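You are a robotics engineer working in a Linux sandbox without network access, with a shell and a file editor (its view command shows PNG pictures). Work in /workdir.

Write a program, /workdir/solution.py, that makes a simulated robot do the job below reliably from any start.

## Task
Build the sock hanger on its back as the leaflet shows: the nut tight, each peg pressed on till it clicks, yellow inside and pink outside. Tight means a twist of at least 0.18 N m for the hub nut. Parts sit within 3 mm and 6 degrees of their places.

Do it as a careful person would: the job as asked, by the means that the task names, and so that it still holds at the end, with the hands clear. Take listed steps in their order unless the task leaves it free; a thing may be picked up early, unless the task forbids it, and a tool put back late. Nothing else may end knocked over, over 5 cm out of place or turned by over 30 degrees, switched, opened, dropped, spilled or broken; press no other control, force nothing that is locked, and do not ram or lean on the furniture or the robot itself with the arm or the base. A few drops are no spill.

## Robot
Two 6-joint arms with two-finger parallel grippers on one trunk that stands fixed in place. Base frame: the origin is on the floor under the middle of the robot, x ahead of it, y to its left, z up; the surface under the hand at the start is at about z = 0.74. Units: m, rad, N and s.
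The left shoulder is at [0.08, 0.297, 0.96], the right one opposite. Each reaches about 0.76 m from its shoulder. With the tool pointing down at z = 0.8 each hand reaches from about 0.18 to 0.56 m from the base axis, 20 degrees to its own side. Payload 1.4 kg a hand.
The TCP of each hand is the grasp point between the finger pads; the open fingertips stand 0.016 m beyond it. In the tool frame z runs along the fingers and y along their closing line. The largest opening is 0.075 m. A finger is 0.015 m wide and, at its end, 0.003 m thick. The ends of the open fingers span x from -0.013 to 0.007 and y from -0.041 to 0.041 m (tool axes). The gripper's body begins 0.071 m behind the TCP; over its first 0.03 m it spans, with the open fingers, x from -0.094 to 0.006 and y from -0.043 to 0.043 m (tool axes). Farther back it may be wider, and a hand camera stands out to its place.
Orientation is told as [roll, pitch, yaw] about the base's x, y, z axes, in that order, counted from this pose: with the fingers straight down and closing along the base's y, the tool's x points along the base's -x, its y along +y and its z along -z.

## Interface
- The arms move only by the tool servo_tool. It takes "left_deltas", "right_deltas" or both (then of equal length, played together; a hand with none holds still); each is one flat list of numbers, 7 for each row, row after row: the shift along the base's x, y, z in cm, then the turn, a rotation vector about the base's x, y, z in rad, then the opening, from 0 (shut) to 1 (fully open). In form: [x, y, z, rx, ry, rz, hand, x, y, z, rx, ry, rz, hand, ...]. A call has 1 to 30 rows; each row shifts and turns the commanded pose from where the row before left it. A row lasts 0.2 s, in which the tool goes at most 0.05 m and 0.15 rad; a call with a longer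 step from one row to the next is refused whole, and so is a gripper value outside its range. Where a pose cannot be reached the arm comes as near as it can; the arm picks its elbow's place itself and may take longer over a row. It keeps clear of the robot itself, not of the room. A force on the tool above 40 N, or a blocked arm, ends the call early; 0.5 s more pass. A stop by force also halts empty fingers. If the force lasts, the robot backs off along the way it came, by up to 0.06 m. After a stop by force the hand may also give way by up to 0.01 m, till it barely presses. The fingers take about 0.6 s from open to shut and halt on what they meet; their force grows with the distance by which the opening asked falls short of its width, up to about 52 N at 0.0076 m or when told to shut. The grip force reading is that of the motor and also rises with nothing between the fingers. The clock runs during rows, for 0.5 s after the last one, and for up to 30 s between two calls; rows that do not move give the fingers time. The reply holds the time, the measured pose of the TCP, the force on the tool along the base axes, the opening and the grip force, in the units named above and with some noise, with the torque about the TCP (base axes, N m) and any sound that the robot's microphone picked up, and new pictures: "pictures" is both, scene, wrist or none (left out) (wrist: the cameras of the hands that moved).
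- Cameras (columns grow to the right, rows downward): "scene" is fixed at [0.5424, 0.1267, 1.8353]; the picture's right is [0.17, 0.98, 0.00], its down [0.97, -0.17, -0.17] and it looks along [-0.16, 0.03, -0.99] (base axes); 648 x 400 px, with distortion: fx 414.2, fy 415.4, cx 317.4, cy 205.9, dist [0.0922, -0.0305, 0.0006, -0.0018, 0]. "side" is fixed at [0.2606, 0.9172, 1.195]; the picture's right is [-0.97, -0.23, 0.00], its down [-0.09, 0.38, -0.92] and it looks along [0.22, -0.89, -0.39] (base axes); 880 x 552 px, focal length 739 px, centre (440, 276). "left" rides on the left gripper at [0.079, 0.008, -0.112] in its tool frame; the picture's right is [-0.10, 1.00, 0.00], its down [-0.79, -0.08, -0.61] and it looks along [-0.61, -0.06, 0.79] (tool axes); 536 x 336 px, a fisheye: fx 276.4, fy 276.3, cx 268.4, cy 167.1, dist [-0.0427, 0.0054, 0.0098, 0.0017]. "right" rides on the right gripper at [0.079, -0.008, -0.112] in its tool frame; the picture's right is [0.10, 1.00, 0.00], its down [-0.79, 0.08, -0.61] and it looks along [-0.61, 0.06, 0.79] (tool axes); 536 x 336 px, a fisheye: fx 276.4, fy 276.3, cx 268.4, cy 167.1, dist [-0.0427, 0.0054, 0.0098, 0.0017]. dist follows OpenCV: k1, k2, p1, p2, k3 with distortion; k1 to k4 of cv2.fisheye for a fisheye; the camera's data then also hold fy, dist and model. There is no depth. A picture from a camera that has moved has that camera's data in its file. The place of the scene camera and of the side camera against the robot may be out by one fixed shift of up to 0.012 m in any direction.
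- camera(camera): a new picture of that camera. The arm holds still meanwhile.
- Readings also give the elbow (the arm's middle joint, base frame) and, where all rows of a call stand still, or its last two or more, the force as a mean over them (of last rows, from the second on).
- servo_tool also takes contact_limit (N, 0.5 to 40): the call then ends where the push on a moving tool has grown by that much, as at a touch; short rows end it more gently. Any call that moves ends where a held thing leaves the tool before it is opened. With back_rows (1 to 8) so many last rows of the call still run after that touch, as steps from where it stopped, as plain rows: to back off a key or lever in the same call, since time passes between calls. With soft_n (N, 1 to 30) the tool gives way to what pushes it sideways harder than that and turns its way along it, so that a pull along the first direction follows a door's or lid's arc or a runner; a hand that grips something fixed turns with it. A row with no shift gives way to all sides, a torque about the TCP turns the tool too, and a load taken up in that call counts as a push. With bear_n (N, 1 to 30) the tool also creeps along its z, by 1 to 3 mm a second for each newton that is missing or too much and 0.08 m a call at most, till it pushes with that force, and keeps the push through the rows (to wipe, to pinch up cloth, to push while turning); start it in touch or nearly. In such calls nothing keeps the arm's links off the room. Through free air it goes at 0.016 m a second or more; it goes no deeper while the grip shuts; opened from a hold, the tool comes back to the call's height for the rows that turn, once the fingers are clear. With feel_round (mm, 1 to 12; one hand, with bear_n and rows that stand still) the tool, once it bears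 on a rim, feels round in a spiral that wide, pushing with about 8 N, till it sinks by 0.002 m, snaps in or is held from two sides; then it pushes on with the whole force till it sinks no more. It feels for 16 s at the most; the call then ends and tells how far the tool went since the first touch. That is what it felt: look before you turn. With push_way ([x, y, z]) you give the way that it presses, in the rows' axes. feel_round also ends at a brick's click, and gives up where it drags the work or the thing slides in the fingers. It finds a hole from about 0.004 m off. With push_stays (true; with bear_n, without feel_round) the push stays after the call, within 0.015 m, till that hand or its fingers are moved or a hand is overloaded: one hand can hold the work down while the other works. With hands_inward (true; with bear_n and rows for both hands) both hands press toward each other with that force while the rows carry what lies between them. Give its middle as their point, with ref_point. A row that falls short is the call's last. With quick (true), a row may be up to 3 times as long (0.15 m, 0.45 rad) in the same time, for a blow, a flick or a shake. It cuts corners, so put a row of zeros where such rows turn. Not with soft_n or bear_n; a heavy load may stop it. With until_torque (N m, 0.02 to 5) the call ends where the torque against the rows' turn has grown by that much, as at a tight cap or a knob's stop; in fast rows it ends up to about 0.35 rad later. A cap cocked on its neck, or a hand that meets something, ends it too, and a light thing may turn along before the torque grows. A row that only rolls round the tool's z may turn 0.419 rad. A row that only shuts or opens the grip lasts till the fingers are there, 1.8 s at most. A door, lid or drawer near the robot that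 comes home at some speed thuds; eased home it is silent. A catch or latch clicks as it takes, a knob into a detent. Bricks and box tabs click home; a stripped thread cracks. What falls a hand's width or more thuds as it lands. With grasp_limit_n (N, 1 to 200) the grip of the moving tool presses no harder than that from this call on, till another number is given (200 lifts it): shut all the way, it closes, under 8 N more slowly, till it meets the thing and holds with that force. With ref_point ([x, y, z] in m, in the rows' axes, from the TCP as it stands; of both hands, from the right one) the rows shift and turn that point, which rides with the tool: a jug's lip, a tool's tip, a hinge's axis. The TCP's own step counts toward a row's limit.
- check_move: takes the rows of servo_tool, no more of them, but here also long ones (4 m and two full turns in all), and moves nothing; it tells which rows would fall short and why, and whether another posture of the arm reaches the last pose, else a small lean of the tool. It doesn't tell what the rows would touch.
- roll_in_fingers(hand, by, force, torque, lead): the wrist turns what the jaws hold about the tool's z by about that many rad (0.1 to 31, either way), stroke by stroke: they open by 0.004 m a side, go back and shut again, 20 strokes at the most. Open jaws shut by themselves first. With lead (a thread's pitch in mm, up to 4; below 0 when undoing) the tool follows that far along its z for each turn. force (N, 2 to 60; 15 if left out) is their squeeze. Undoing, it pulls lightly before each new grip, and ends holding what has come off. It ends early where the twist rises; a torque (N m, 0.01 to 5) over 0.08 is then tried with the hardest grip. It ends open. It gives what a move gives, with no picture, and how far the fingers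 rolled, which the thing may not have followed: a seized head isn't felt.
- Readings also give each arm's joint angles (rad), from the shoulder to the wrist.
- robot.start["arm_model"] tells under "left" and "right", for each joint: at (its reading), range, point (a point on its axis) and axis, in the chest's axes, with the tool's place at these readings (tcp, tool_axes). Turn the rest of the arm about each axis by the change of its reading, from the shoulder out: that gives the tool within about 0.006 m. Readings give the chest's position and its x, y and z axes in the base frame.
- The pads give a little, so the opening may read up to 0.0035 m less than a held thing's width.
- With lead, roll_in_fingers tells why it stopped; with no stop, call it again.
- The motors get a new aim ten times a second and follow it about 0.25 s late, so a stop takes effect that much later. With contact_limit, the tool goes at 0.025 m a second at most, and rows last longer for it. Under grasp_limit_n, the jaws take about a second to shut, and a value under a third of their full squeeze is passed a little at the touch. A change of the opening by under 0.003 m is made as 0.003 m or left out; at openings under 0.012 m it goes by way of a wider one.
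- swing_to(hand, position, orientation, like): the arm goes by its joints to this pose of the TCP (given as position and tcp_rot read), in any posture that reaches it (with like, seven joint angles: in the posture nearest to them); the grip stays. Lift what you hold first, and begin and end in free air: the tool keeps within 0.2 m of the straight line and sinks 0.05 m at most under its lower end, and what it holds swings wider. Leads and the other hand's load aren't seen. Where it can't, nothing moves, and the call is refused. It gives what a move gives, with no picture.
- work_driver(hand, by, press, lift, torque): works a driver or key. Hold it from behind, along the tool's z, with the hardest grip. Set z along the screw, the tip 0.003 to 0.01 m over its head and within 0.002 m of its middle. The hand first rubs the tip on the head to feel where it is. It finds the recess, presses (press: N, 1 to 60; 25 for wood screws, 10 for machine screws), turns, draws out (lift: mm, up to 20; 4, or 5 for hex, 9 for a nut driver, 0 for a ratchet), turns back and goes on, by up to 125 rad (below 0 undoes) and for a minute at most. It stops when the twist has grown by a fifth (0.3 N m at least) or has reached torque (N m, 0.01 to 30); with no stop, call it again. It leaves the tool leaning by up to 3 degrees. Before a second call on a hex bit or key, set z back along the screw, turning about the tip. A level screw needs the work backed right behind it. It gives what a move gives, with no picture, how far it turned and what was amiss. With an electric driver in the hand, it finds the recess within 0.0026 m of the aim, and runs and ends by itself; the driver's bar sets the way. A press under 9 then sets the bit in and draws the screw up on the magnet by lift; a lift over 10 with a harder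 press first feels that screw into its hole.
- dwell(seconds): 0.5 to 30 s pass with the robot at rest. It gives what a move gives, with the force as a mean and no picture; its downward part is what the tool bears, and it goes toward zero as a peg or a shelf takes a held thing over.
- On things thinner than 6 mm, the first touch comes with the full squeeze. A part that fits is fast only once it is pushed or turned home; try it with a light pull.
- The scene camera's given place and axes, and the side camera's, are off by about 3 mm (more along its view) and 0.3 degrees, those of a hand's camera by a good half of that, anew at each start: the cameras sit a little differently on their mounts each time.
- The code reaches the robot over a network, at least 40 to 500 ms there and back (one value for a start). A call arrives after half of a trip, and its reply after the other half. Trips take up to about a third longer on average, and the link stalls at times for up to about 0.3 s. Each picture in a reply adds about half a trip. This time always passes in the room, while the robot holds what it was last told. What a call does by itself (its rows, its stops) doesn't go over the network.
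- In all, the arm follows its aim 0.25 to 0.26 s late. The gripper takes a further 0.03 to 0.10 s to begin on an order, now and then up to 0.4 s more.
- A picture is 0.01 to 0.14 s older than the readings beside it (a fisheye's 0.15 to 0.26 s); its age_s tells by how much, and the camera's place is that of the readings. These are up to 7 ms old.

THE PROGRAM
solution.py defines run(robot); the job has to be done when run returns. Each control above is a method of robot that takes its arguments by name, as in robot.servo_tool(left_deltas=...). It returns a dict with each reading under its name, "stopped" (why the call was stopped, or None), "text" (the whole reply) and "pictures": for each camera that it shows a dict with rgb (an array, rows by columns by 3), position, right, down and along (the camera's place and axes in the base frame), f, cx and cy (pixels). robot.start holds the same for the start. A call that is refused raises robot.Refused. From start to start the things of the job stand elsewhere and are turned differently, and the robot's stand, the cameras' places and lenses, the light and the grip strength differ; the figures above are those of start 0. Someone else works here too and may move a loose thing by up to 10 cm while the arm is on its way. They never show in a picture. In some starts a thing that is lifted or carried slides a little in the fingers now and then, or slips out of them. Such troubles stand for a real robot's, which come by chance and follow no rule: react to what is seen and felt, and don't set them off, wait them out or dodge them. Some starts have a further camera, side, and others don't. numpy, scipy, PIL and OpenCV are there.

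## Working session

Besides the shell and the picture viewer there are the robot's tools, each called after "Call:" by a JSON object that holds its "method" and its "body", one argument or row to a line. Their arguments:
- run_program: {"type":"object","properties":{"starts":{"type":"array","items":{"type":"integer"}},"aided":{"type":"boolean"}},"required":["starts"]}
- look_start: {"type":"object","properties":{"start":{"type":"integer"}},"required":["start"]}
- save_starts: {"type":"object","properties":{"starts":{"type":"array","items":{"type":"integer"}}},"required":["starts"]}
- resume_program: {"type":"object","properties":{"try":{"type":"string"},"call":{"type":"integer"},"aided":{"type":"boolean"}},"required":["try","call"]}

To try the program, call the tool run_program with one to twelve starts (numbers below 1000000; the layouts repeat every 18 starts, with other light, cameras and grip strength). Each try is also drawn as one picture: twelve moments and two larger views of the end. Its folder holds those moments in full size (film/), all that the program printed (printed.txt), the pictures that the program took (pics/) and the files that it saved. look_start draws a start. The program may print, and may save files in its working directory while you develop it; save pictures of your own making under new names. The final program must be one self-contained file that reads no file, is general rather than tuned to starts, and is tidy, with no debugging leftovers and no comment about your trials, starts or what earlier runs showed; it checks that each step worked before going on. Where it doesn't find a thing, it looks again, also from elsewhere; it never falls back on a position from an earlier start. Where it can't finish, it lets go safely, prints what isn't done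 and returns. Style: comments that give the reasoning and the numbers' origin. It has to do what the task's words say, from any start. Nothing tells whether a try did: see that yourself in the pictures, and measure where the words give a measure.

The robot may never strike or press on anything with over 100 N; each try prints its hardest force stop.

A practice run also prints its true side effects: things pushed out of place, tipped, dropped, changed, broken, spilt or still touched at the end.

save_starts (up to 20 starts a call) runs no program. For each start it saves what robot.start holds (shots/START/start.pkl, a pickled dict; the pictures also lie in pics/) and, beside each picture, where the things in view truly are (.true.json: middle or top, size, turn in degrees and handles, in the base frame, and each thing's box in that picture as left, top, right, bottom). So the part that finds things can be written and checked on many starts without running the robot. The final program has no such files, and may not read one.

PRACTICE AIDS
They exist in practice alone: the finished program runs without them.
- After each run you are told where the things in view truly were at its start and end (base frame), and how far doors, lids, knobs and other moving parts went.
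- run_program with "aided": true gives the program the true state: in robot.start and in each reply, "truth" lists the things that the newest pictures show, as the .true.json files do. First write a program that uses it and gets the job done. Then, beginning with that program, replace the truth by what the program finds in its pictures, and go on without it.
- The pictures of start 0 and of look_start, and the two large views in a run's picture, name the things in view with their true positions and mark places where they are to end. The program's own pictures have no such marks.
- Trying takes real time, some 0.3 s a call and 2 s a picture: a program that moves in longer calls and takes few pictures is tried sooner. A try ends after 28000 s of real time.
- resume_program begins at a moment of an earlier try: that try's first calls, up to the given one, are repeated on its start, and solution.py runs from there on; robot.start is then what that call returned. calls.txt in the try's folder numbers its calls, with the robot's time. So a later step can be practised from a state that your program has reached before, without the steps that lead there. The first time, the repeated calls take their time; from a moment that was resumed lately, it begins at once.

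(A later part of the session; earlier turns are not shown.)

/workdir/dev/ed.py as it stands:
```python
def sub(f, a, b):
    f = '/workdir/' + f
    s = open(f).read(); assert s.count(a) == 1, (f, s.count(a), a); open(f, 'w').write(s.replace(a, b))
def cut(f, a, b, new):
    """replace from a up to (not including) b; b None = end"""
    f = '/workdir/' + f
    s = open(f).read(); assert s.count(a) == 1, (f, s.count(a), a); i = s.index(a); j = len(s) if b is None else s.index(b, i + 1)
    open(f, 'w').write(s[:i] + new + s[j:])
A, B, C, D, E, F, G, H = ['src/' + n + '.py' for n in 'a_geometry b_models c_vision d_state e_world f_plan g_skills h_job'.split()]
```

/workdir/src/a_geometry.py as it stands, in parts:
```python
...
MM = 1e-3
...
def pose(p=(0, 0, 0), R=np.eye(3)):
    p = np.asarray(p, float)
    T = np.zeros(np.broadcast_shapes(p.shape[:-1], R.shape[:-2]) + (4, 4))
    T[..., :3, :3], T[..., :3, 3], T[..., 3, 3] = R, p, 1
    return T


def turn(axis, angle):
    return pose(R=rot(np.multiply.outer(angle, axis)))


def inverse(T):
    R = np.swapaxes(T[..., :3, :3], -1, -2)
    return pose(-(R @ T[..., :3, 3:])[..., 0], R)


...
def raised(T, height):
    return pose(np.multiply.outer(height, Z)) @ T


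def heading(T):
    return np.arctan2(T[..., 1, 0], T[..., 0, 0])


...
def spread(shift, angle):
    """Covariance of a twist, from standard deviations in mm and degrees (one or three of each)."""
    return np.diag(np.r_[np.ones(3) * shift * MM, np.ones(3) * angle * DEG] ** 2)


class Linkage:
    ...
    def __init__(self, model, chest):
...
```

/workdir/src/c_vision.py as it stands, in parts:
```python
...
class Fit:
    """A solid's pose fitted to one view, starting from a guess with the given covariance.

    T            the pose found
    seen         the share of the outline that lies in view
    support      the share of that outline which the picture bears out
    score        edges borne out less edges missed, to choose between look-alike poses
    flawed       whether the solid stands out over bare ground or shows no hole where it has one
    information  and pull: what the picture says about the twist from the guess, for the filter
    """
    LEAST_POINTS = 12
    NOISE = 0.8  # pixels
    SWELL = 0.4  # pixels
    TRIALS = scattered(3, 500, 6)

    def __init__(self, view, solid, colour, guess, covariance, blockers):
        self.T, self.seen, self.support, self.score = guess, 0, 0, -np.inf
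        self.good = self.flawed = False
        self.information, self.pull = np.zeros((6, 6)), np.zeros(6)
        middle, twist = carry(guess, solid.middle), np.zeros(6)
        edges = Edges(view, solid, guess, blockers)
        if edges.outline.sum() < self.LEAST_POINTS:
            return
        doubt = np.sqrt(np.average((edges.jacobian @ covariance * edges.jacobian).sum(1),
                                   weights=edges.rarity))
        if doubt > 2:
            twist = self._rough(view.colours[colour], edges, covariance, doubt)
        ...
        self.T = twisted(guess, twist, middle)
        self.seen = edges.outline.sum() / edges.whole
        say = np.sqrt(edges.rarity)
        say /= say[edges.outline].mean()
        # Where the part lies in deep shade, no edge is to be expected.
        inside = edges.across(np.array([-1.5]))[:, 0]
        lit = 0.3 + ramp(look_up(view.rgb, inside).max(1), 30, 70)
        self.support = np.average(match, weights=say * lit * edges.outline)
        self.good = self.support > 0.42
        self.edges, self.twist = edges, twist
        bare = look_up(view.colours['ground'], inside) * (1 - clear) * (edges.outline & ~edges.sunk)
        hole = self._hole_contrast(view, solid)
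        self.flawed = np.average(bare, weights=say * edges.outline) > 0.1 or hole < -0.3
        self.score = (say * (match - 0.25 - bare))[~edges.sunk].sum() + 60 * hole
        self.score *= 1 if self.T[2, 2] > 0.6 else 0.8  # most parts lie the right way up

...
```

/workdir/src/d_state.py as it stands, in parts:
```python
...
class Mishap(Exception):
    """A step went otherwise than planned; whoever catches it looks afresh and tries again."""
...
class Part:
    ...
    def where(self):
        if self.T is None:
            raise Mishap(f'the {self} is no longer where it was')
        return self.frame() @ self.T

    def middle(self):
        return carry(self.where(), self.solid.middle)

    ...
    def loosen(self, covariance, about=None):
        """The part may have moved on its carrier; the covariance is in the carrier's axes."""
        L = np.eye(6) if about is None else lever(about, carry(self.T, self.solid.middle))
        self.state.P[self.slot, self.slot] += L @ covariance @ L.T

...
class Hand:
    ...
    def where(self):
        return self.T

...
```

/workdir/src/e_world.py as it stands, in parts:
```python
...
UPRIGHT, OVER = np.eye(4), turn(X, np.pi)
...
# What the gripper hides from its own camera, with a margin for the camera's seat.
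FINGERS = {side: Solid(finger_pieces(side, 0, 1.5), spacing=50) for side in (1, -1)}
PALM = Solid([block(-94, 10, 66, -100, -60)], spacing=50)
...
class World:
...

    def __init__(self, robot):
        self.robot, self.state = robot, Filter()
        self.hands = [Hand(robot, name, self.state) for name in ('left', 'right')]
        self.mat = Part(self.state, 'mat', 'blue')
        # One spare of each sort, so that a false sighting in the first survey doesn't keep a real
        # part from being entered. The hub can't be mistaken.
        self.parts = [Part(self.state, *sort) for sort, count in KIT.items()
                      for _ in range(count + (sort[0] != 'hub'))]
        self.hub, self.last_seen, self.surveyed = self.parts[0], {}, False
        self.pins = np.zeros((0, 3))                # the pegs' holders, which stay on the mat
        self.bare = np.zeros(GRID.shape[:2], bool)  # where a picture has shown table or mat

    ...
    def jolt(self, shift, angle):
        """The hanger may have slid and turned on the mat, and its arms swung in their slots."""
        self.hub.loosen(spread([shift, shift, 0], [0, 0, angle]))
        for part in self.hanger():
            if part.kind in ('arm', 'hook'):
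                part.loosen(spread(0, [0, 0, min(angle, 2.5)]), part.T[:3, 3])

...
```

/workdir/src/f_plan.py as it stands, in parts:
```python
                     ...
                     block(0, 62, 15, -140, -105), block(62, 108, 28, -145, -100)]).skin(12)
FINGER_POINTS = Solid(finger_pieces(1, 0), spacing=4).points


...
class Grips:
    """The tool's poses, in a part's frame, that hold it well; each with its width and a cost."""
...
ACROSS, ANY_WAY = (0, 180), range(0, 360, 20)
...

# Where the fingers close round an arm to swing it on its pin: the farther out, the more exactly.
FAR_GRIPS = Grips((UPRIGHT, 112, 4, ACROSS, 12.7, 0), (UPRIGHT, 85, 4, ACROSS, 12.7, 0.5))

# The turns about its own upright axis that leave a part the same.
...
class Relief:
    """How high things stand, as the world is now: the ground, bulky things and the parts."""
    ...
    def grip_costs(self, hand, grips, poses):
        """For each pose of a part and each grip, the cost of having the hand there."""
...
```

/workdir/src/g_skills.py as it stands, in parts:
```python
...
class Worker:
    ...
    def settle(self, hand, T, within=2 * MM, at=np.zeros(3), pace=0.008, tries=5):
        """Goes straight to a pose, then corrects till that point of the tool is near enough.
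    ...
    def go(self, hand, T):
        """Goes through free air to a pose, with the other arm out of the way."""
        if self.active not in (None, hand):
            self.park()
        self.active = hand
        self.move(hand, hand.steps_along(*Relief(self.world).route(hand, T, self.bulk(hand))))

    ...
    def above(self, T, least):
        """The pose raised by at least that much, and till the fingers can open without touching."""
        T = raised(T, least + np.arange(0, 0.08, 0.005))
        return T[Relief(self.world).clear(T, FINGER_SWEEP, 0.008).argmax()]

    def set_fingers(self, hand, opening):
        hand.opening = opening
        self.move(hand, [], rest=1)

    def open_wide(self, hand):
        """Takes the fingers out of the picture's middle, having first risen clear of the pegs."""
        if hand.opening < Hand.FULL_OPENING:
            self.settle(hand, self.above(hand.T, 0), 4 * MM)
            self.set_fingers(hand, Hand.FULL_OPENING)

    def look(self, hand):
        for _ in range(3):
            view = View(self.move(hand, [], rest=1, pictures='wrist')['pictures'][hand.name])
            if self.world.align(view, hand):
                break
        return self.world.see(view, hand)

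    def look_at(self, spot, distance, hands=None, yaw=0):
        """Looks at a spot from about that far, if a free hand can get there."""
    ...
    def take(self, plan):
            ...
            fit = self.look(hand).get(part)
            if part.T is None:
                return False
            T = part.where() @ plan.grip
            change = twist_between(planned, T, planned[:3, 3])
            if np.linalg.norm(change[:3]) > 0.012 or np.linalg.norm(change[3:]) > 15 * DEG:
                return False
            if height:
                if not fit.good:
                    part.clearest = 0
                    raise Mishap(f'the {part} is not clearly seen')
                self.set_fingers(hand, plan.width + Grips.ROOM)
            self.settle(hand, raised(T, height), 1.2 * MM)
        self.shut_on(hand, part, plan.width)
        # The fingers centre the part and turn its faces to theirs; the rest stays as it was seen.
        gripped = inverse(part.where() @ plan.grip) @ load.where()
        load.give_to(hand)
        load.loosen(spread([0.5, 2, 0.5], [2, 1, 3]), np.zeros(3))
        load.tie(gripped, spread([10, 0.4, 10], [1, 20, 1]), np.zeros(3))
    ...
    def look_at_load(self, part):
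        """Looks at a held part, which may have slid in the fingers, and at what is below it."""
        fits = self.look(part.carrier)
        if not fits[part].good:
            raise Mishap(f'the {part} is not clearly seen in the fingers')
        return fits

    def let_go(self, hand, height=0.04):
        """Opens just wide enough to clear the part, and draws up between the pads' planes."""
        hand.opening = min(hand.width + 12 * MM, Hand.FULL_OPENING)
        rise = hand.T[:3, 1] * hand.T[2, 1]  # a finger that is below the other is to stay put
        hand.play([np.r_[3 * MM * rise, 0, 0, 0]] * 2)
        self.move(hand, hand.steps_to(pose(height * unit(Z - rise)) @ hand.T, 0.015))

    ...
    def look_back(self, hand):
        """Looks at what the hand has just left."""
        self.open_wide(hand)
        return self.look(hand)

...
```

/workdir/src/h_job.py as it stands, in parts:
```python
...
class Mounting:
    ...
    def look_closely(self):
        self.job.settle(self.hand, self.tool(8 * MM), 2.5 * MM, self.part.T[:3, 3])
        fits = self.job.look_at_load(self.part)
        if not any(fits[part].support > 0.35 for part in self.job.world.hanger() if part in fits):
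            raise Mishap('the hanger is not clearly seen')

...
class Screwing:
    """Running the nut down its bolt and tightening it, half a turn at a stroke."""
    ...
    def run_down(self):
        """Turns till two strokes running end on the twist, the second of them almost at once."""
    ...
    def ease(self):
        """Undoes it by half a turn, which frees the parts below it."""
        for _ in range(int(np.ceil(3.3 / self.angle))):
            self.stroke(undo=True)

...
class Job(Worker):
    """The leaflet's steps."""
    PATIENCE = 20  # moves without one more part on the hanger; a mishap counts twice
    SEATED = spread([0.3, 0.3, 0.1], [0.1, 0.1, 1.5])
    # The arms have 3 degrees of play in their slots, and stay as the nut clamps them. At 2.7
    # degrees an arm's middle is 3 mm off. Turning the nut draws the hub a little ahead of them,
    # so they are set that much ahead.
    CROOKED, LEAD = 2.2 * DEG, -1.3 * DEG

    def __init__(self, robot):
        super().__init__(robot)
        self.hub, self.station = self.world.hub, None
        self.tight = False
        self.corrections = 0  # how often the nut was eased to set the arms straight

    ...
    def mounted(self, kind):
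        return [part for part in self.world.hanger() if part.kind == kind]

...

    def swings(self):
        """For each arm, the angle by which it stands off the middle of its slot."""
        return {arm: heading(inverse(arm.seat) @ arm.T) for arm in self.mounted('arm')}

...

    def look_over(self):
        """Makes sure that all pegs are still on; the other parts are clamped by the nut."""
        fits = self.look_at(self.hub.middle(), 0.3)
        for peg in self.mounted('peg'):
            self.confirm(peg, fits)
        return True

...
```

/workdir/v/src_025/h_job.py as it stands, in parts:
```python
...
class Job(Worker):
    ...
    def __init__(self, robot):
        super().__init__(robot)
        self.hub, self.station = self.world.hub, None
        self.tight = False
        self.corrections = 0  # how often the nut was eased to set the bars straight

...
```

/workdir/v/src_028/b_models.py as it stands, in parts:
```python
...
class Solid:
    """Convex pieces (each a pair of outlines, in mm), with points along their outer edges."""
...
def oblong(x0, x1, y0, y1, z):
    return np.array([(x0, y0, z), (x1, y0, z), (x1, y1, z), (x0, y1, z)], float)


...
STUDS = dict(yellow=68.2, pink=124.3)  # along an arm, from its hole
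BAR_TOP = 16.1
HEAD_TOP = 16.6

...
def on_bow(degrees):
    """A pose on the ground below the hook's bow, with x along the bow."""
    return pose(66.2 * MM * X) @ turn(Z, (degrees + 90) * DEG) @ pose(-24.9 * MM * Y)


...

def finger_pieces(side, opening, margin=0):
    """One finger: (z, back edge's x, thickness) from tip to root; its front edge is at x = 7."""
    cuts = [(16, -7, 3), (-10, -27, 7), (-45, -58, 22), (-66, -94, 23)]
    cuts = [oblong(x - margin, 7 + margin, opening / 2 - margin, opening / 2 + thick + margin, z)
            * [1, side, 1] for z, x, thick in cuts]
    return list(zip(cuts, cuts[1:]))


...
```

View /workdir/v/m1.png

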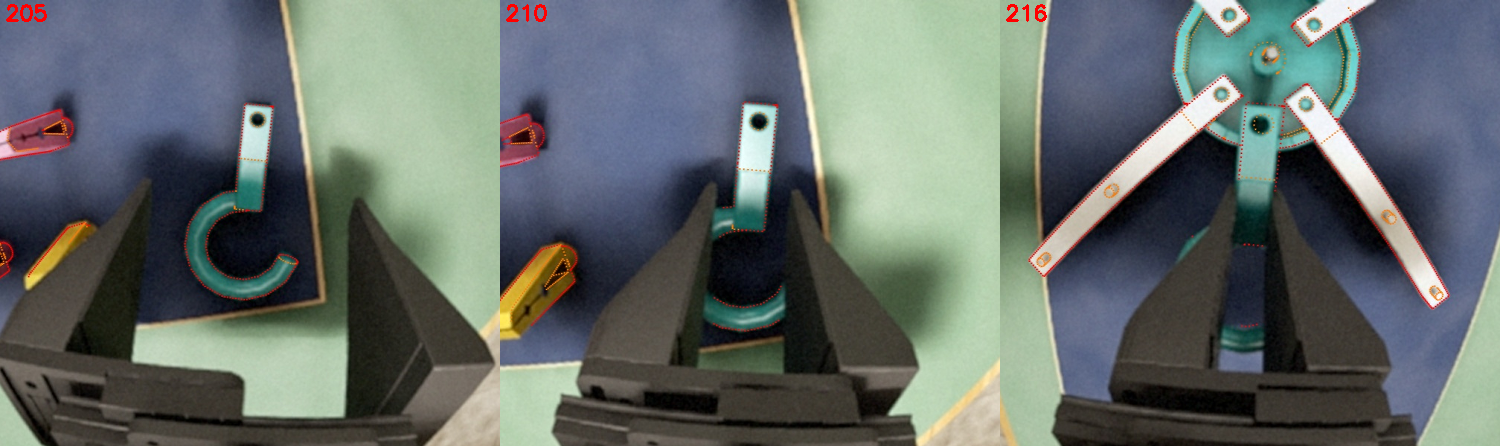

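```bash
cd /workdir/dev; grep -n "FINGER_POINTS\|finger_pieces\|\.good\|support >" ../src/*.py | cut -c1-150; cat > z.py <<'E'
from ed import *
sub(F, """FINGER_POINTS = Solid(finger_pieces(1, 0), spacing=4).points
""", """# A finger's back is hollow, but nothing is to come inside the straight line from tip to root.
FINGER_POINTS = MM * np.vstack(np.linspace(*[
    [(7, 0, z), (back, 0, z), (back, thick / 2, z)] + [(x, thick, z) for x in np.linspace(back, 7, 5)]
    for z, back, thick in ((16, -7, 3), (-66, -94, 28))], 22))
""")
sub(B, """def finger_pieces(side, opening, margin=0):
    \"\"\"One finger: (z, back edge's x, thickness) from tip to root; its front edge is at x = 7.\"\"\"
    cuts = [(16, -7, 3), (-10, -27, 7), (-45, -58, 22), (-66, -94, 23)]
    cuts = [oblong(x - margin, 7 + margin, opening / 2 - margin, opening / 2 + thick + margin, z)
            * [1, side, 1] for z, x, thick in cuts]
    return list(zip(cuts, cuts[1:]))
""", """def finger_model(side, margin):
    \"\"\"One finger: (z, back edge's x, thickness) from tip to root; its front edge is at x = 7.\"\"\"
    cuts = [oblong(x - margin, 7 + margin, -margin, thick + margin, z) * [1, side, 1]
            for z, x, thick in ((16, -7, 3), (-10, -27, 7), (-45, -58, 22), (-66, -94, 23))]
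    return Solid(list(zip(cuts, cuts[1:])), spacing=50)
""")
sub(E, "FINGERS = {side: Solid(finger_pieces(side, 0, 1.5), spacing=50) for side in (1, -1)}", "FINGERS = {side: finger_model(side, 1.5) for side in (1, -1)}")
sub(C, """    support      the share of that outline which the picture bears out
""", """    support      the share of that outline which the picture bears out: good, fair or less
""")
sub(C, "        self.good = self.flawed = False\n", "        self.good = self.fair = self.flawed = False\n")
sub(C, "        self.good = self.support > 0.42\n", "        self.good, self.fair = self.support > 0.42, self.support > 0.34\n")
sub(G, """                if not fit.good:
                    part.clearest = 0
""", """                if not (fit and fit.fair):
                    part.clearest = 0
""")
sub(G, "        if not fits[part].good:\n", "        if not fits[part].fair:\n")
sub(H, "any(fits[part].support > 0.35 for part", "any(fits[part].fair for part")
sub(F, """# Where the fingers close round an arm to swing it on its pin: the farther out, the more exactly.
FAR_GRIPS = Grips((UPRIGHT, 112, 4, ACROSS, 12.7, 0), (UPRIGHT, 85, 4, ACROSS, 12.7, 0.5))
""", """# Where the fingers close round a bar to swing it on its pin: the farther out, the more exactly.
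FAR_GRIPS = dict(arm=Grips((UPRIGHT, 112, 4, ACROSS, 12.7, 0), (UPRIGHT, 85, 4, ACROSS, 12.7, 0.5)),
                 hook=Grips((on_bow(-90), 0, 2.5, ACROSS, 12, 0)))
""")
cut(H, "    # The arms have 3 degrees of play in their slots", "    def __init__(self, robot):\n        super", """    # Arms and hook have 3 degrees of play in their slots, and stay as the nut clamps them. That
    # is enough to put an outer peg or the hook's bow, this far from the pin, over 3 mm off.
    LEVERS = dict(arm=STUDS['pink'] * MM, hook=BOW * MM)

""")
sub(H, "eased to set the arms straight", "eased to set the bars straight")
sub(B, "pose(66.2 * MM * X) @ turn(Z, (degrees + 90)", "pose(BOW * MM * X) @ turn(Z, (degrees + 90)")
sub(B, "BAR_TOP = 16.1\n", "BOW = 66.2                   # from the hook's hole to the middle of its bow\nBAR_TOP = 16.1\n")
cut(H, "    def swings(self):", "    def look_over(self):", '''    def offsets(self):
        """For each arm and the hook, how far it has swung aside from the middle of its slot."""
        return {bar: heading(inverse(bar.seat) @ bar.T) * lever
                for kind, lever in self.LEVERS.items() for bar in self.mounted(kind)}

    def straighten(self, bar):
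        """Closes the fingers round a bar's proper place, so loosely that they only swing it."""
        grips, relief = FAR_GRIPS[bar.kind], Relief(self.world, bar)
        costs = np.array([relief.grip_costs(hand, grips, bar.where()) + grips.cost
                          for hand in self.hands])
        if not np.isfinite(costs.min()):
            return
        k, number = np.unravel_index(costs.argmin(), costs.shape)
        hand, grip = self.hands[k], grips.T[number]
        self.open_wide(hand)
        self.go(hand, self.above(bar.where() @ grip, 0.03))
        self.look(hand)
        # The fingers stop 1 mm short on each side, so they aim that much past the place.
        T = self.hub.where() @ bar.seat @ pose(-MM * np.sign(self.offsets()[bar]) * Y) @ grip
        self.set_fingers(hand, grips.width[number] + 0.028)
        self.settle(hand, raised(T, 0.018), 2 * MM)
        self.settle(hand, T, 1.2 * MM)
        self.set_fingers(hand, grips.width[number] + 2 * MM)
        self.let_go(hand)
        bar.T = bar.T @ turn(Z, heading(inverse(bar.T) @ bar.seat) / 2)  # it may not have followed
        bar.loosen(spread(0, [0, 0, 2.5]), bar.T[:3, 3])
        self.world.jolt(1.5, 1.5)
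        self.look_back(hand)

    def tighten(self):
        """One go at having the nut tight with the bars straight. Returns whether it is."""
        if self.tight:
            return True
        nut = self.mounted('nut')[0]
        screwing = Screwing(self, nut)
        screwing.run_down()
        for yaw in (0.5, -0.5):
            self.look_at(self.hub.middle(), 0.26, yaw=yaw)
        if nut.T[2, 3] > nut.seat[2, 3] + 2.5 * MM:
            screwing.ease()
            raise Mishap('the nut is stuck above its seat')
        offsets = self.offsets()
        self.tight = max(map(abs, offsets.values())) < 2.8 * MM or self.corrections == 3
        if not self.tight:
            self.corrections += 1
            screwing.ease()
            for bar in offsets:
                if abs(offsets[bar] + self.offsets()[bar]) / 2 > 1.8 * MM:
                    self.straighten(bar)
        return False

''')
E
python z.py; awk 'length > 100 {print FILENAME":"FNR": "$0}' ../src/*.py; grep -n "swings\|LEAD\|CROOKED\|finger_pieces" *.py ../src/*.py | grep -v "^z.py" | cut -c1-160
```

```text
../src/b_models.py:158:def finger_pieces(side, opening, margin=0):
../src/c_vision.py:187:        self.good = self.flawed = False
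../src/c_vision.py:226:        self.good = self.support > 0.42
../src/e_world.py:22:FINGERS = {side: Solid(finger_pieces(side, 0, 1.5), spacing=50) for side in (1, -1)}
../src/e_world.py:187:            if fit.support > 0.3:
../src/e_world.py:189:        return fit.seen < 0.25 or fit.support > 0.2
../src/e_world.py:279:            votes = [fit.good for fit in fits if fit.seen > 0.4]
../src/e_world.py:301:                if fit.seen / distance > 1.1 * part.clearest or fit.flawed or not fit.good:
../src/e_world.py:304:            if fit.good:
../src/e_world.py:328:        if fit.good:
../src/e_world.py:411:                if fit.support > 0.47 and fit.seen > 0.7:
../src/e_world.py:418:                    ringed = (ground | unseen).mean() > 0.72 or fit.support > 0.68
../src/f_plan.py:13:FINGER_POINTS = Solid(finger_pieces(1, 0), spacing=4).points
../src/f_plan.py:17:    finger = FINGER_POINTS + Y * opening / 2
../src/f_plan.py:22:FINGER_SWEEP = np.vstack([(FINGER_POINTS + Y * opening / 2) * [1, side, 1]
../src/g_skills.py:183:                if not fit.good:
../src/g_skills.py:200:        if not fits[part].good:
../src/h_job.py:62:        if not any(fits[part].support > 0.35 for part in self.job.world.hanger() if part in fits):
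../src/h_job.py:171:        if not job.look(hand)[nut].good:
../src/h_job.py:378:            if part in fits and fits[part].good:
../src/f_plan.py:15:     [(7, 0, z), (back, 0, z), (back, thick / 2, z)] + [(x, thick, z) for x in np.linspace(back, 7, 5)]
```

```bash
cd /workdir; wc -l src/*.py; awk 'length > 100 {print FILENAME": "FNR}' src/*.py; sed -n 1,60p src/f_plan.py
```

```text
   166 src/a_geometry.py
   184 src/b_models.py
   259 src/c_vision.py
   226 src/d_state.py
   427 src/e_world.py
   200 src/f_plan.py
   232 src/g_skills.py
   515 src/h_job.py
  2209 total
src/f_plan.py: 15


# ---------------------------------------------------------------------------------- planning

HOVER = 0.05  # a part is taken and put from straight above, through this height
DETOUR = 6    # from this cost on, a part is first laid down elsewhere and gripped anew
SKINS = {kind: SOLIDS[kind].skin(1.5) for kind, _ in KIT}
SPARSE_SKINS = {kind: SOLIDS[kind].skin(5) for kind, _ in KIT}

# The gripper's body with 6 mm to spare, the wrist behind it, and the camera on its stalk.
BODY_POINTS = Solid([block(-100, 8, 45, -101, -60), cylinder(38, -200, -101, 12, -44),
                     block(0, 62, 15, -140, -105), block(62, 108, 28, -145, -100)]).skin(12)
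# A finger's back is hollow, but nothing is to come inside the straight line from tip to root.
FINGER_POINTS = MM * np.vstack(np.linspace(*[
    [(7, 0, z), (back, 0, z), (back, thick / 2, z)] + [(x, thick, z) for x in np.linspace(back, 7, 5)]
    for z, back, thick in ((16, -7, 3), (-66, -94, 28))], 22))


def gripper_points(opening):
    finger = FINGER_POINTS + Y * opening / 2
    return np.vstack([finger, finger * [1, -1, 1], BODY_POINTS])


# What the fingers pass through as they open.
FINGER_SWEEP = np.vstack([(FINGER_POINTS + Y * opening / 2) * [1, side, 1]
                          for opening in (0.025, 0.05, Hand.FULL_OPENING) for side in (1, -1)])


class Grips:
    """The tool's poses, in a part's frame, that hold it well; each with its width and a cost."""
    LEANS = np.arange(-0.9, 0.91, 0.15)  # about the closing line, so the pads stay on the faces
    ROOM = 14 * MM                       # the fingers come down this much wider than the part

    def __init__(self, *families, fit=(-0.5, 0.5)):
        rows = []
        for frame, x, z, headings, width, cost in families:
            for lean in self.LEANS:
                # The fingertip is 14 mm wide; its lower corner is to reach down to z.
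                tip = pose([0, 0, (z + 7 * abs(np.sin(lean))) * MM], rot(lean * Y) @ DOWN)
                rows += [(frame @ pose(x * MM * X) @ T @ tip @ pose(-16 * MM * Z), width * MM, cost)
                         for T in turn(Z, np.array(headings) * DEG)]
        self.T, self.width, self.cost = map(np.array, zip(*rows))
        # The wrist is soft: a tool that leans by 30 degrees skates off what it presses down on.
        # Such grips serve to fetch a part, but not to mount it.
        leans = np.arctan2(self.T[:, 2, 0], -self.T[:, 2, 2])
        self.unfit = np.where((fit[0] < leans) & (leans < fit[1]), 0, np.inf)


# Bars are held near the hole, which then hardly moves if they turn in the fingers, and best with
# the hole toward the camera, which then looks steeply down on hole and pin.
ACROSS, ANY_WAY = (0, 180), range(0, 360, 20)
STEP = 8  # mm; beside the mat's edge a part is held so high that one finger stays over the mat
GRIPS = dict(
    hub=Grips((UPRIGHT, 0, 6, ANY_WAY, 16, 0), fit=(-1, 1)),
    arm=Grips(*[(UPRIGHT, x, 3, [way], 12.7, cost + way / 360) for way in ACROSS
                for x, cost in ((34, 0), (50, 0.5), (90, 2))],
              (UPRIGHT, 50, STEP, ACROSS, 12.7, 2.5), (UPRIGHT, 90, STEP, ACROSS, 12.7, 3),
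              *[(pose(BAR_TOP / 2 * MM * Z) @ turn(X, a * DEG), x, z - 6.35, ACROSS, BAR_TOP, cost)
                for a in (90, -90) for x in (50, 96) for z, cost in ((5, 0), (STEP, 2))]),
    hook=Grips(*[(UPRIGHT, 29.5, 6, [way], 12.7, way / 360) for way in ACROSS],
```

```bash
cd /workdir; cat src/h_job.py
```

```text
# ----------------------------------------------------------------------------------- the job

# Where each kind of part ends up on the hub, and how far above that it begins to engage.
ON_HUB = dict(
    arm=turn(Z, np.array(ARM_SLOTS) * DEG) @ pose(PIN_CIRCLE * MM * X),
    hook=pose([PIN_CIRCLE * MM * X]),
    disc=pose([HEAD_TOP * MM * Z]),
    nut=pose([(HEAD_TOP + 13) * MM * Z]))
ON_ARM = {colour: pose(np.array([x, 0, BAR_TOP]) * MM) for colour, x in STUDS.items()}
ENTRY = dict(arm=10.2 * MM, hook=10.2 * MM, disc=21.9 * MM, nut=8.9 * MM, peg=7.9 * MM)

# The room that the hanger takes up in the hub's frame, whichever way its hook points.
QUARTERS = turn(Z, np.arange(4) * np.pi / 2)
HANGER = np.vstack([SPARSE_SKINS['hub'], *carry(ON_HUB['arm'], SPARSE_SKINS['arm']),
                    *carry(QUARTERS @ ON_HUB['hook'], SPARSE_SKINS['hook'])])


class Mounting:
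    """Bringing the hole of a held part onto its pin, bolt or stud."""
    GIVE = 0.15 * MM  # per newton: the arm bends by that much more than its joints tell
    TOUCH = 6         # N; well over the joints' friction, and too little to turn a part in the grip
    # A pin finds its hole from about 1 mm off. These are the aims of one try after another, in mm
    # along the line of sight, where a picture says the least, and across it.
    AIMS = [(0, 0)] * 3 + [(1.2, 0), (-1.2, 0), (0, 1.2), (0, -1.2), (2.2, 0), (-2.2, 0)]
    # Under a touch a peg sinks by 2 mm, a nut by 3.5 mm and the others all the way. From half of
    # that on, the pin is in the hole.
    SUNK = dict(peg=1 * MM, nut=1.8 * MM, arm=5 * MM, hook=5 * MM, disc=5 * MM)

    def __init__(self, job, part, carrier, seat):
        self.job, self.part, self.carrier, self.seat = job, part, carrier, seat
        self.hand, self.entry, self.clicked = part.carrier, ENTRY[part.kind], False

    def tool(self, gap):
        """The tool's pose with the hole that far above the pin's top."""
        return raised(self.carrier.where() @ self.seat, self.entry + gap) @ inverse(self.part.T)

    def depth(self):
        """How far the hole is below the pin's top while the hand presses."""
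        height = (inverse(self.carrier.where() @ self.seat) @ self.part.where())[2, 3]
        return self.entry - height - self.GIVE * max(0, self.hand.force[2])

    def sight(self):
        """The way from the camera to the hole, in the tool's axes."""
        return unit(self.part.T[:3, 3] - Hand.CAMERA)

    def approach(self):
        job, hand, above = self.job, self.hand, self.tool(0.035)
        # The fingers hide what is right below them, so the first look is from farther back.
        ahead = carry(inverse(above), self.carrier.where()[:3, 3])[0]
        back = pose(-unit(above[:3, 0] * [1, 1, 0]) * np.clip(0.01 - ahead, 0, 0.07)) @ above
        back = raised(back, np.arange(0, 0.12, 0.01))
        job.go(hand, back[Relief(job.world).clear(back, job.bulk(hand), 0.015).argmax()])
        job.look_at_load(self.part)
        job.go(hand, self.tool(0.035))
        self.look_closely()

    def look_closely(self):
        self.job.settle(self.hand, self.tool(8 * MM), 2.5 * MM, self.part.T[:3, 3])
        fits = self.job.look_at_load(self.part)
        if not any(fits[part].fair for part in self.job.world.hanger() if part in fits):
            raise Mishap('the hanger is not clearly seen')

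    def touch(self, along, across):
        """Lowers the hole onto the pin, or that many mm off it. Returns how deep it gets."""
        ahead = unit(self.hand.T[:3, :3] @ self.sight() * [1, 1, 0])
        T = pose((along * ahead + across * np.cross(Z, ahead)) * MM) @ self.tool(3.5 * MM)
        self.job.settle(self.hand, T, np.array([0.6, 0.6, 2]) * MM, self.part.T[:3, 3], tries=8)
        self.press(self.TOUCH)
        return self.depth()

    def press(self, force, rest=10):
        self.job.world.jolt(1, 1)
        reply = self.job.press(self.hand, force, rest)
        self.clicked |= any(sound in reply.get('heard', '') for sound in ('snap', 'click'))

    def rest_on_pin(self):
        """Takes in that the part rests on the pin's top.

        A picture leaves open how far along the line of sight the hole is; the height settles that.
        """
        at, sight = self.part.where()[:3, 3], np.r_[self.sight(), 0, 0, 0]
        self.part.loosen(np.outer(sight, sight) * max(1.5 * MM, abs(self.depth())) ** 2)
        G = (self.part.jacobian(at) - self.carrier.jacobian(at))[2:3]
        information = np.array([[(0.3 * MM) ** -2]])
        self.job.world.state.correct(G, information, information @ [self.depth()])

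    def draw_back(self):
        """Lifts the part off and looks again, since each touch may shift the light hanger."""
        rise = max(0, self.depth()) + 8 * MM
        self.job.settle(self.hand, raised(self.hand.T, rise), 4 * MM, pace=0.005)
        self.look_closely()

    def click_on(self):
        """A peg takes about 15 N; from 27 N on it slides in the fingers."""
        for force in (19, 26):
            if not self.clicked:
                self.press(force, 12)
                self.part.loosen(spread([0.5, 0.1, 1.5], [0.2, 1, 0.2]), np.zeros(3))
        return self.clicked

    def engage(self):
        """Tries till the pin is in the hole, and a peg has clicked."""
        self.approach()
        # So slight a sinking can be told only after a touch beside the hole has given the height.
        kind = self.part.kind
        gauged = kind not in ('nut', 'peg')
        for k, (along, across) in enumerate(self.AIMS):
            depth = self.touch(along, across if gauged else 4.5 * (-1) ** k)
            if self.clicked:
                return
            if gauged and depth > self.SUNK[kind]:
                if kind != 'peg' or (depth < 4.5 * MM and self.click_on()):
                    return
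            elif -0.01 < depth < 4.5 * MM:  # else it has met something other than the pin's top
                self.rest_on_pin()
                gauged = True
            self.draw_back()
        raise Mishap(f'the {self.part} does not go on')


class Screwing:
    """Running the nut down its bolt and tightening it, half a turn at a stroke."""
    # The wrist's friction adds up to 0.1 N m to the reading, so twice the 0.18 N m is asked for.
    # The nut slips in the fingers at about 0.55 N m, before its thread is harmed.
    TORQUE = 0.37
    # Pressed on the mat with 20 N, the hub stands still, and the other hand needn't hold it.
    PUSH = dict(bear_n=20, push_way=[0, 0, -1])
    STEP = 20 * DEG     # between the headings of the nut's grips
    TRAVEL = 5.6 * MM   # from where the thread begins to the seat, at 1 mm a turn

    def __init__(self, job, nut):
        """Picks the hand and the grip from which the wrist can turn far and freely."""
        self.job, self.nut, grips = job, nut, GRIPS['nut']
        relief, options = Relief(job.world, nut), []
        for hand in job.hands:
            costs = relief.grip_costs(hand, grips, self.centre()).reshape(len(grips.LEANS), -1)
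            for steps in range(3, 11):
                worst = np.max([np.roll(costs, k, 1) for k in range(steps + 1)], 0)
                worst += 3 * np.abs(grips.LEANS[:, None]) + 25 / steps
                options.append((worst.min(), hand, grips.T[worst.argmin()], steps * self.STEP))
        cost, self.hand, self.grip, self.angle = min(options, key=lambda option: option[0])
        if not np.isfinite(cost):
            raise Mishap('no hand can turn the nut')

    def centre(self):
        return pose(self.nut.where()[:3, 3])

    def run_down(self):
        """Turns till two strokes running end on the twist, the second of them almost at once."""
        stopped = False
        for _ in range(int(60 / self.angle)):
            angle = self.stroke()
            if stopped and angle is not None and angle < 0.7:
                return
            stopped = angle is not None
        raise Mishap('the nut does not get tight')

    def ease(self):
        """Undoes it by half a turn, which frees the parts below it."""
        for _ in range(int(np.ceil(3.3 / self.angle))):
            self.stroke(undo=True)

    def stroke(self, undo=False):
        """Grips, turns and lets go. Returns how far it got if the twist stopped it, else None."""
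        job, hand, nut = self.job, self.hand, self.nut
        grip = turn(Z, -self.angle * undo) @ self.grip
        hand.opening = 0.055
        job.go(hand, raised(self.centre() @ grip, 0.018))
        if not job.look(hand)[nut].good:
            raise Mishap('the nut is not clearly seen')
        job.settle(hand, self.centre() @ grip, MM)
        job.shut_on(hand, nut, GRIPS['nut'].width[0])
        hand.play([], 4, **self.PUSH)
        before, angle = hand.T, -self.angle if undo else self.angle  # clockwise from above
        reply = hand.play(hand.steps_round(nut.middle(), -angle),
                          until_torque=1 if undo else self.TORQUE, **self.PUSH)
        angle = angle / 2 - wrap(heading(hand.T @ inverse(before)) + angle / 2)
        job.world.jolt(2, 2)
        nut.T[2, 3] = max(nut.T[2, 3] - angle / (2 * np.pi) * MM, nut.seat[2, 3])
        nut.loosen(spread([0, 0, 0.5], 0))
        job.let_go(hand, height=0.01)
        return angle if 'torque' in (reply['stopped'] or '') else None


class Job(Worker):
    """The leaflet's steps."""
    PATIENCE = 20  # moves without one more part on the hanger; a mishap counts twice
    SEATED = spread([0.3, 0.3, 0.1], [0.1, 0.1, 1.5])
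    # Arms and hook have 3 degrees of play in their slots, and stay as the nut clamps them. That
    # is enough to put an outer peg or the hook's bow, this far from the pin, over 3 mm off.
    LEVERS = dict(arm=STUDS['pink'] * MM, hook=BOW * MM)

    def __init__(self, robot):
        super().__init__(robot)
        self.hub, self.station = self.world.hub, None
        self.tight = False
        self.corrections = 0  # how often the nut was eased to set the bars straight

    def loose(self, kind=None, colour=None):
        return [part for part in self.world.known() if part.carrier is None
                and kind in (None, part.kind) and colour in (None, part.colour)]

    def mounted(self, kind):
        return [part for part in self.world.hanger() if part.kind == kind]

    def choose_station(self):
        """The place for the hub at which the hands best reach the nut and the studs.

        The arms lie diagonally, so that the mat is under each stud when its peg is pressed on.
        """
        x, y = (a.ravel() for a in np.meshgrid((-0.018, 0, 0.018), np.arange(-0.12, 0.121, 0.02)))
        places = self.world.mat.T @ pose(np.c_[x, y, 0 * x])
        stations = places[:, None] @ QUARTERS

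        def costs(part, targets):
            grips, targets = GRIPS[part.kind], targets[..., None, :, :] @ SPINS[part.kind]
            return np.min([(reach_cost(hand, part.where() @ grips.T) + grips.cost + grips.unfit
                            + reach_cost(hand, targets[..., None, :, :] @ grips.T)).min((-1, -2))
                           for hand in self.hands], 0)

        total, outline = np.zeros(len(places)), cKDTree(HANGER[:, :2])
        for k, T in enumerate(places):
            turning = T @ ON_HUB['nut'] @ SPINS['nut'] @ pose(0.02 * Z, DOWN)
            total[k] = 3 * min(13, *(np.sort(reach_cost(hand, turning))[3] for hand in self.hands))
            for colour, stud in ON_ARM.items():  # for a stud out of reach the hanger is turned
                table = np.array([costs(peg, T @ ON_HUB['arm'] @ stud)
                                  for peg in self.loose('peg', colour)]).clip(0, 2.5)
                total[k] += 0.5 * table[linear_sum_assignment(table)].sum()
        for part in self.loose():
            points = carry(inverse(places) @ part.where(), SPARSE_SKINS[part.kind][::3])
            gap = outline.query(points[..., :2])[0].min(1)
            if part.kind == 'peg':  # it stays on its holder pin till its turn comes
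                total += 50 * ramp(gap, 0.05, 0.015) ** 2
            elif part is not self.hub:
                total += 0.7 * (gap < 0.015)
        total = (total[:, None] + costs(self.hub, stations).clip(0, 5)
                 + costs(self.loose('hook')[0], stations @ ON_HUB['hook']).clip(0, 4))
        self.station = stations.reshape(-1, 4, 4)[total.argmin()]

    def kept_free(self):
        """Points all over the hanger's place, and over the hanger if it is elsewhere."""
        places = [self.station] + [self.hub.where()] * (len(self.world.hanger()) > 1)
        return np.vstack(carry(np.array(places), HANGER))

    def in_the_way(self, part, target):
        """The loose parts that lie where this one, or the fingers round it, are to go."""
        outline = cKDTree(carry(target, SPARSE_SKINS[part.kind])[:, :2])
        gaps = {other: outline.query(carry(other.where(), SPARSE_SKINS[other.kind])[:, :2])[0].min()
                for other in self.loose() if other is not part and other.kind not in ('hub', 'peg')}
        return [other for other, gap in gaps.items() if gap < 0.016]

    def move_aside(self, part, target=None):
        """Lays a part down outside the hanger's place; if a target is given, handy for that."""
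        relief, grips = Relief(self.world, part), GRIPS[part.kind]
        spots = relief.free_spots(part.kind, self.kept_free(), 70)
        middles = carry(spots, part.solid.middle)
        costs = 2 * np.linalg.norm(middles - part.middle(), axis=1)
        costs += 8 * self.world.off_mat(middles).clip(0)  # what slips near the table's edge is lost
        if target is not None:
            costs += np.min([(relief.grip_costs(hand, grips, spots) + grips.cost
                              + relief.mount_costs(hand, part.kind, target)).min(1)
                             for hand in self.hands], 0)
        if part.kind == 'arm' and tilt(part.T) > 1:
            # An arm on its side is held by top and bottom, and the gripper can't lie flat on the
            # table. So it is set on an edge, from which it drops upright if under 37 degrees.
            spots = spots @ turn(X, np.sign(part.T[2, 1]) * 30 * DEG)
            spots = raised(self.world.set_down(part.solid, spots), 6 * MM)
        plan = Plan(relief, part, spots, costs)
        if not np.isfinite(plan.cost) or (tilt(part.T) > 1 and self.world.may_lean(part, part.T)):
            # That can't be done in one grip, so it is first laid flat where a second can do it.
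            stops = relief.free_spots(part.kind, self.kept_free(), 70, rest_of(part.kind, part.T))
            onward = [(relief.grip_costs(hand, grips, spots).T + costs).min(1, initial=np.inf)
                      + relief.grip_costs(hand, grips, stops) + grips.cost for hand in self.hands]
            plan = Plan(relief, part, stops, np.min(onward, (0, 2)))
        if not np.isfinite(plan.cost):
            part.clearest = 0  # it may lie otherwise than it seems
            raise Mishap(f'the {part} is out of reach')
        if self.take(plan):
            self.put_down(plan.target)

    def fetch(self, part, target):
        """One move toward having the part in a hand that can take it to the target.

        Returns the plan once it is held; before that the way is cleared, or the part is laid
        down where it can be taken in a better grip.
        """
        blocking = self.in_the_way(part, target)
        moving = blocking[0] if blocking else part
        self.inspect(moving)
        if moving.T is None or self.world.missing():
            return None
        if blocking:
            return self.move_aside(moving)
        plan = Plan(Relief(self.world, part), part, target @ SPINS[part.kind],
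                    grip_costs=GRIPS[part.kind].unfit)
        # How high a leaning part lies isn't known well enough to bring its hole over a pin.
        if plan.cost >= DETOUR or self.world.may_lean(part, part.T):
            return self.move_aside(part, target)
        return plan if self.take(plan) else None

    def place_hub(self):
        if len(self.world.hanger()) > 1:
            return True
        if self.station is None:
            self.choose_station()
            self.world.pins = np.array([peg.T[:3, 3] for peg in self.loose('peg')])
        miss = twist_between(self.hub.where(), self.station, self.hub.middle())
        if np.linalg.norm(miss[:2]) < 6 * MM and abs(miss[5]) < 3 * DEG:
            return True
        if self.fetch(self.hub, self.station):
            self.put_down(self.station)
        return False

    def free_seats(self, kind, colour):
        """Each free place for such a part, as (carrier, pose on it)."""
        parts = self.world.known()
        seats = ([(arm, ON_ARM[colour]) for arm in parts if arm.kind == 'arm'] if kind == 'peg'
                 else [(self.hub, T) for T in ON_HUB[kind]])
        return [(carrier, T) for carrier, T in seats if not any(
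            part.carrier is carrier and np.allclose(part.seat[:3, 3], T[:3, 3]) for part in parts)]

    def share_out(self, kind, colour):
        """Pairs loose parts with free seats at the least cost: (cost, part, carrier, seat)."""
        parts, seats = self.loose(kind, colour), self.free_seats(kind, colour)
        relief = Relief(self.world)
        picks = np.array([[own.pick_costs(hand, part) for hand in self.hands]
                          for part, own in ((part, Relief(self.world, part)) for part in parts)])
        mounts = np.array([[relief.mount_costs(hand, kind, carrier.where() @ seat)
                            for hand in self.hands] for carrier, seat in seats])
        table = np.minimum((picks[:, None] + mounts).min((2, 3)),
                           DETOUR * np.where(np.isfinite(mounts).any((1, 2)), 1, 2))
        return [(table[i, j], parts[i], *seats[j]) for i, j in zip(*linear_sum_assignment(table))]

    def turn_hanger(self, colour):
        """Turns the hanger by its nut if that brings studs into reach. Returns whether it does."""
        here, stations, costs = self.hub.T, self.station @ QUARTERS, []
        for self.hub.T in (*stations, here):
            costs.append(sum(pair[0] for pair in self.share_out('peg', colour)))
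        gains, nut = costs[-1] - np.array(costs[:-1]), self.mounted('nut')[0]
        plan = Plan(Relief(self.world, nut), nut, stations @ nut.T,
                    np.where(gains > 2, -gains, np.inf))
        if np.isfinite(plan.cost) and self.take(plan):
            self.put_down(plan.target)
        return np.isfinite(plan.cost)

    def mount_next(self, kind, colour):
        """One move toward having all such parts on, the easiest first. Returns whether they are."""
        if not self.free_seats(kind, colour):
            return True
        cost, part, carrier, seat = min(self.share_out(kind, colour), key=lambda pair: (
            len(self.in_the_way(pair[1], pair[2].where() @ pair[3])), pair[0]))
        if kind == 'peg' and cost >= DETOUR and self.turn_hanger(colour):
            return False
        plan = self.fetch(part, carrier.where() @ seat)
        if plan:
            self.mount(part, carrier, seat @ SPINS[kind][plan.index])
        return False

    def mount(self, part, carrier, seat):
        hand, mounting = part.carrier, Mounting(self, part, carrier, seat)
        mounting.engage()
        if part.kind == 'nut':  # a first turn makes the thread catch before the nut is let go
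            hand.play(hand.steps_round(part.middle(), -0.8), 1, bear_n=10, push_way=[0, 0, -1])
            self.tight = False
        elif part.kind != 'peg':
            mounting.press(mounting.TOUCH)
        part.seat = seat
        part.put(raised(seat, Screwing.TRAVEL * (part.kind == 'nut')), self.SEATED, carrier)
        self.let_go(hand)
        self.confirm(part, self.look_back(hand))

    def confirm(self, part, fits):
        """Makes sure that a part shows in its place, in that picture or else from another side."""
        for yaw in (0.6, -0.6, 0, None):
            if part in fits and fits[part].good:
                return
            if yaw is not None:
                self.world.jolt(3, 3)
                fits = self.look_at(part.middle(), 0.25, yaw=yaw)
        self.world.forget(part)
        raise Mishap(f'the {part} has not stayed on')

    def offsets(self):
        """For each arm and the hook, how far it has swung aside from the middle of its slot."""
        return {bar: heading(inverse(bar.seat) @ bar.T) * lever
                for kind, lever in self.LEVERS.items() for bar in self.mounted(kind)}

    def straighten(self, bar):
        """Closes the fingers round a bar's proper place, so loosely that they only swing it."""
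        grips, relief = FAR_GRIPS[bar.kind], Relief(self.world, bar)
        costs = np.array([relief.grip_costs(hand, grips, bar.where()) + grips.cost
                          for hand in self.hands])
        if not np.isfinite(costs.min()):
            return
        k, number = np.unravel_index(costs.argmin(), costs.shape)
        hand, grip = self.hands[k], grips.T[number]
        self.open_wide(hand)
        self.go(hand, self.above(bar.where() @ grip, 0.03))
        self.look(hand)
        # The fingers stop 1 mm short on each side, so they aim that much past the place.
        T = self.hub.where() @ bar.seat @ pose(-MM * np.sign(self.offsets()[bar]) * Y) @ grip
        self.set_fingers(hand, grips.width[number] + 0.028)
        self.settle(hand, raised(T, 0.018), 2 * MM)
        self.settle(hand, T, 1.2 * MM)
        self.set_fingers(hand, grips.width[number] + 2 * MM)
        self.let_go(hand)
        bar.T = bar.T @ turn(Z, heading(inverse(bar.T) @ bar.seat) / 2)  # it may not have followed
        bar.loosen(spread(0, [0, 0, 2.5]), bar.T[:3, 3])
        self.world.jolt(1.5, 1.5)
        self.look_back(hand)

    def tighten(self):
        """One go at having the nut tight with the bars straight. Returns whether it is."""
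        if self.tight:
            return True
        nut = self.mounted('nut')[0]
        screwing = Screwing(self, nut)
        screwing.run_down()
        for yaw in (0.5, -0.5):
            self.look_at(self.hub.middle(), 0.26, yaw=yaw)
        if nut.T[2, 3] > nut.seat[2, 3] + 2.5 * MM:
            screwing.ease()
            raise Mishap('the nut is stuck above its seat')
        offsets = self.offsets()
        self.tight = max(map(abs, offsets.values())) < 2.8 * MM or self.corrections == 3
        if not self.tight:
            self.corrections += 1
            screwing.ease()
            for bar in offsets:
                if abs(offsets[bar] + self.offsets()[bar]) / 2 > 1.8 * MM:
                    self.straighten(bar)
        return False

    def look_over(self):
        """Makes sure that all pegs are still on; the other parts are clamped by the nut."""
        fits = self.look_at(self.hub.middle(), 0.3)
        for peg in self.mounted('peg'):
            self.confirm(peg, fits)
        return True

    def retire(self):
        """Frees the hand that is at work, putting down what it holds, and draws it up."""
        hand = self.active
        if hand is None:
            return
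        part, rise = self.held(hand), np.clip(0.89 - hand.T[2, 3], 0, 0.04)
        if part is None and hand.opening == 0:
            return self.let_go(hand, rise)
        self.settle(hand, raised(hand.T, rise), 0.01)
        if part is None:
            return
        relief, target = Relief(self.world), self.plan.origin
        if part is self.plan.part:  # the hanger goes back where it was
            spots = relief.free_spots(part.kind, self.kept_free(), 200, rest_of(part.kind, target))
            costs = relief.grip_costs(hand, GRIPS[part.kind], spots)[:, self.plan.number]
            costs += 4 * np.linalg.norm(carry(spots, part.solid.middle) - part.middle(), axis=1)
            if np.isfinite(costs).any():
                target = spots[costs.argmin()]
        self.put_down(target)

    def build(self):
        """Always works on the leaflet's first unfinished step. Returns the steps left undone."""
        steps = [('lay the hub on the mat', self.place_hub),
                 ('put in the four arms', lambda: self.mount_next('arm', 'white')),
                 ('put in the hook', lambda: self.mount_next('hook', 'teal')),
                 ('put on the clamp disc', lambda: self.mount_next('disc', 'white')),
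                 ('put on the nut', lambda: self.mount_next('nut', 'red')),
                 ('tighten the nut', self.tighten),
                 ('press on the yellow pegs', lambda: self.mount_next('peg', 'yellow')),
                 ('press on the pink pegs', lambda: self.mount_next('peg', 'pink')),
                 ('look the hanger over', self.look_over)]
        done, progress, patience, upset = 0, 0, self.PATIENCE, False
        while done < len(steps) and patience > 0:
            try:
                if upset:
                    self.retire()
                    if len(self.world.hanger()) > 1:
                        self.look_at(self.hub.middle(), 0.3)
                upset = False
                if not self.world.surveyed:
                    self.survey()
                self.find_missing()
                for done, (_, step) in enumerate(steps):
                    if not step():
                        break
                else:
                    done = len(steps)
            except (Mishap, self.robot.Refused) as mishap:
                print(f'Trying again, since {mishap}.')
                upset, patience = True, patience - 1
                if self.plan:
                    self.plan.spoil()
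            patience -= 1
            if len(self.world.hanger()) > progress:
                progress, patience = len(self.world.hanger()), self.PATIENCE
        return [name for name, _ in steps[done:]]

    def leave(self):
        """Lets go of everything and takes the hands clear."""
        for action in (self.retire, self.park):
            try:
                action()
            except (Mishap, self.robot.Refused) as mishap:
                print(f'While leaving, {mishap}.')


def run(robot):
    job = Job(robot)
    try:
        undone = job.build()
    finally:
        job.leave()
    print('Not done: ' + '; '.join(undone) + '.' if undone else 'The sock hanger is built.')
```

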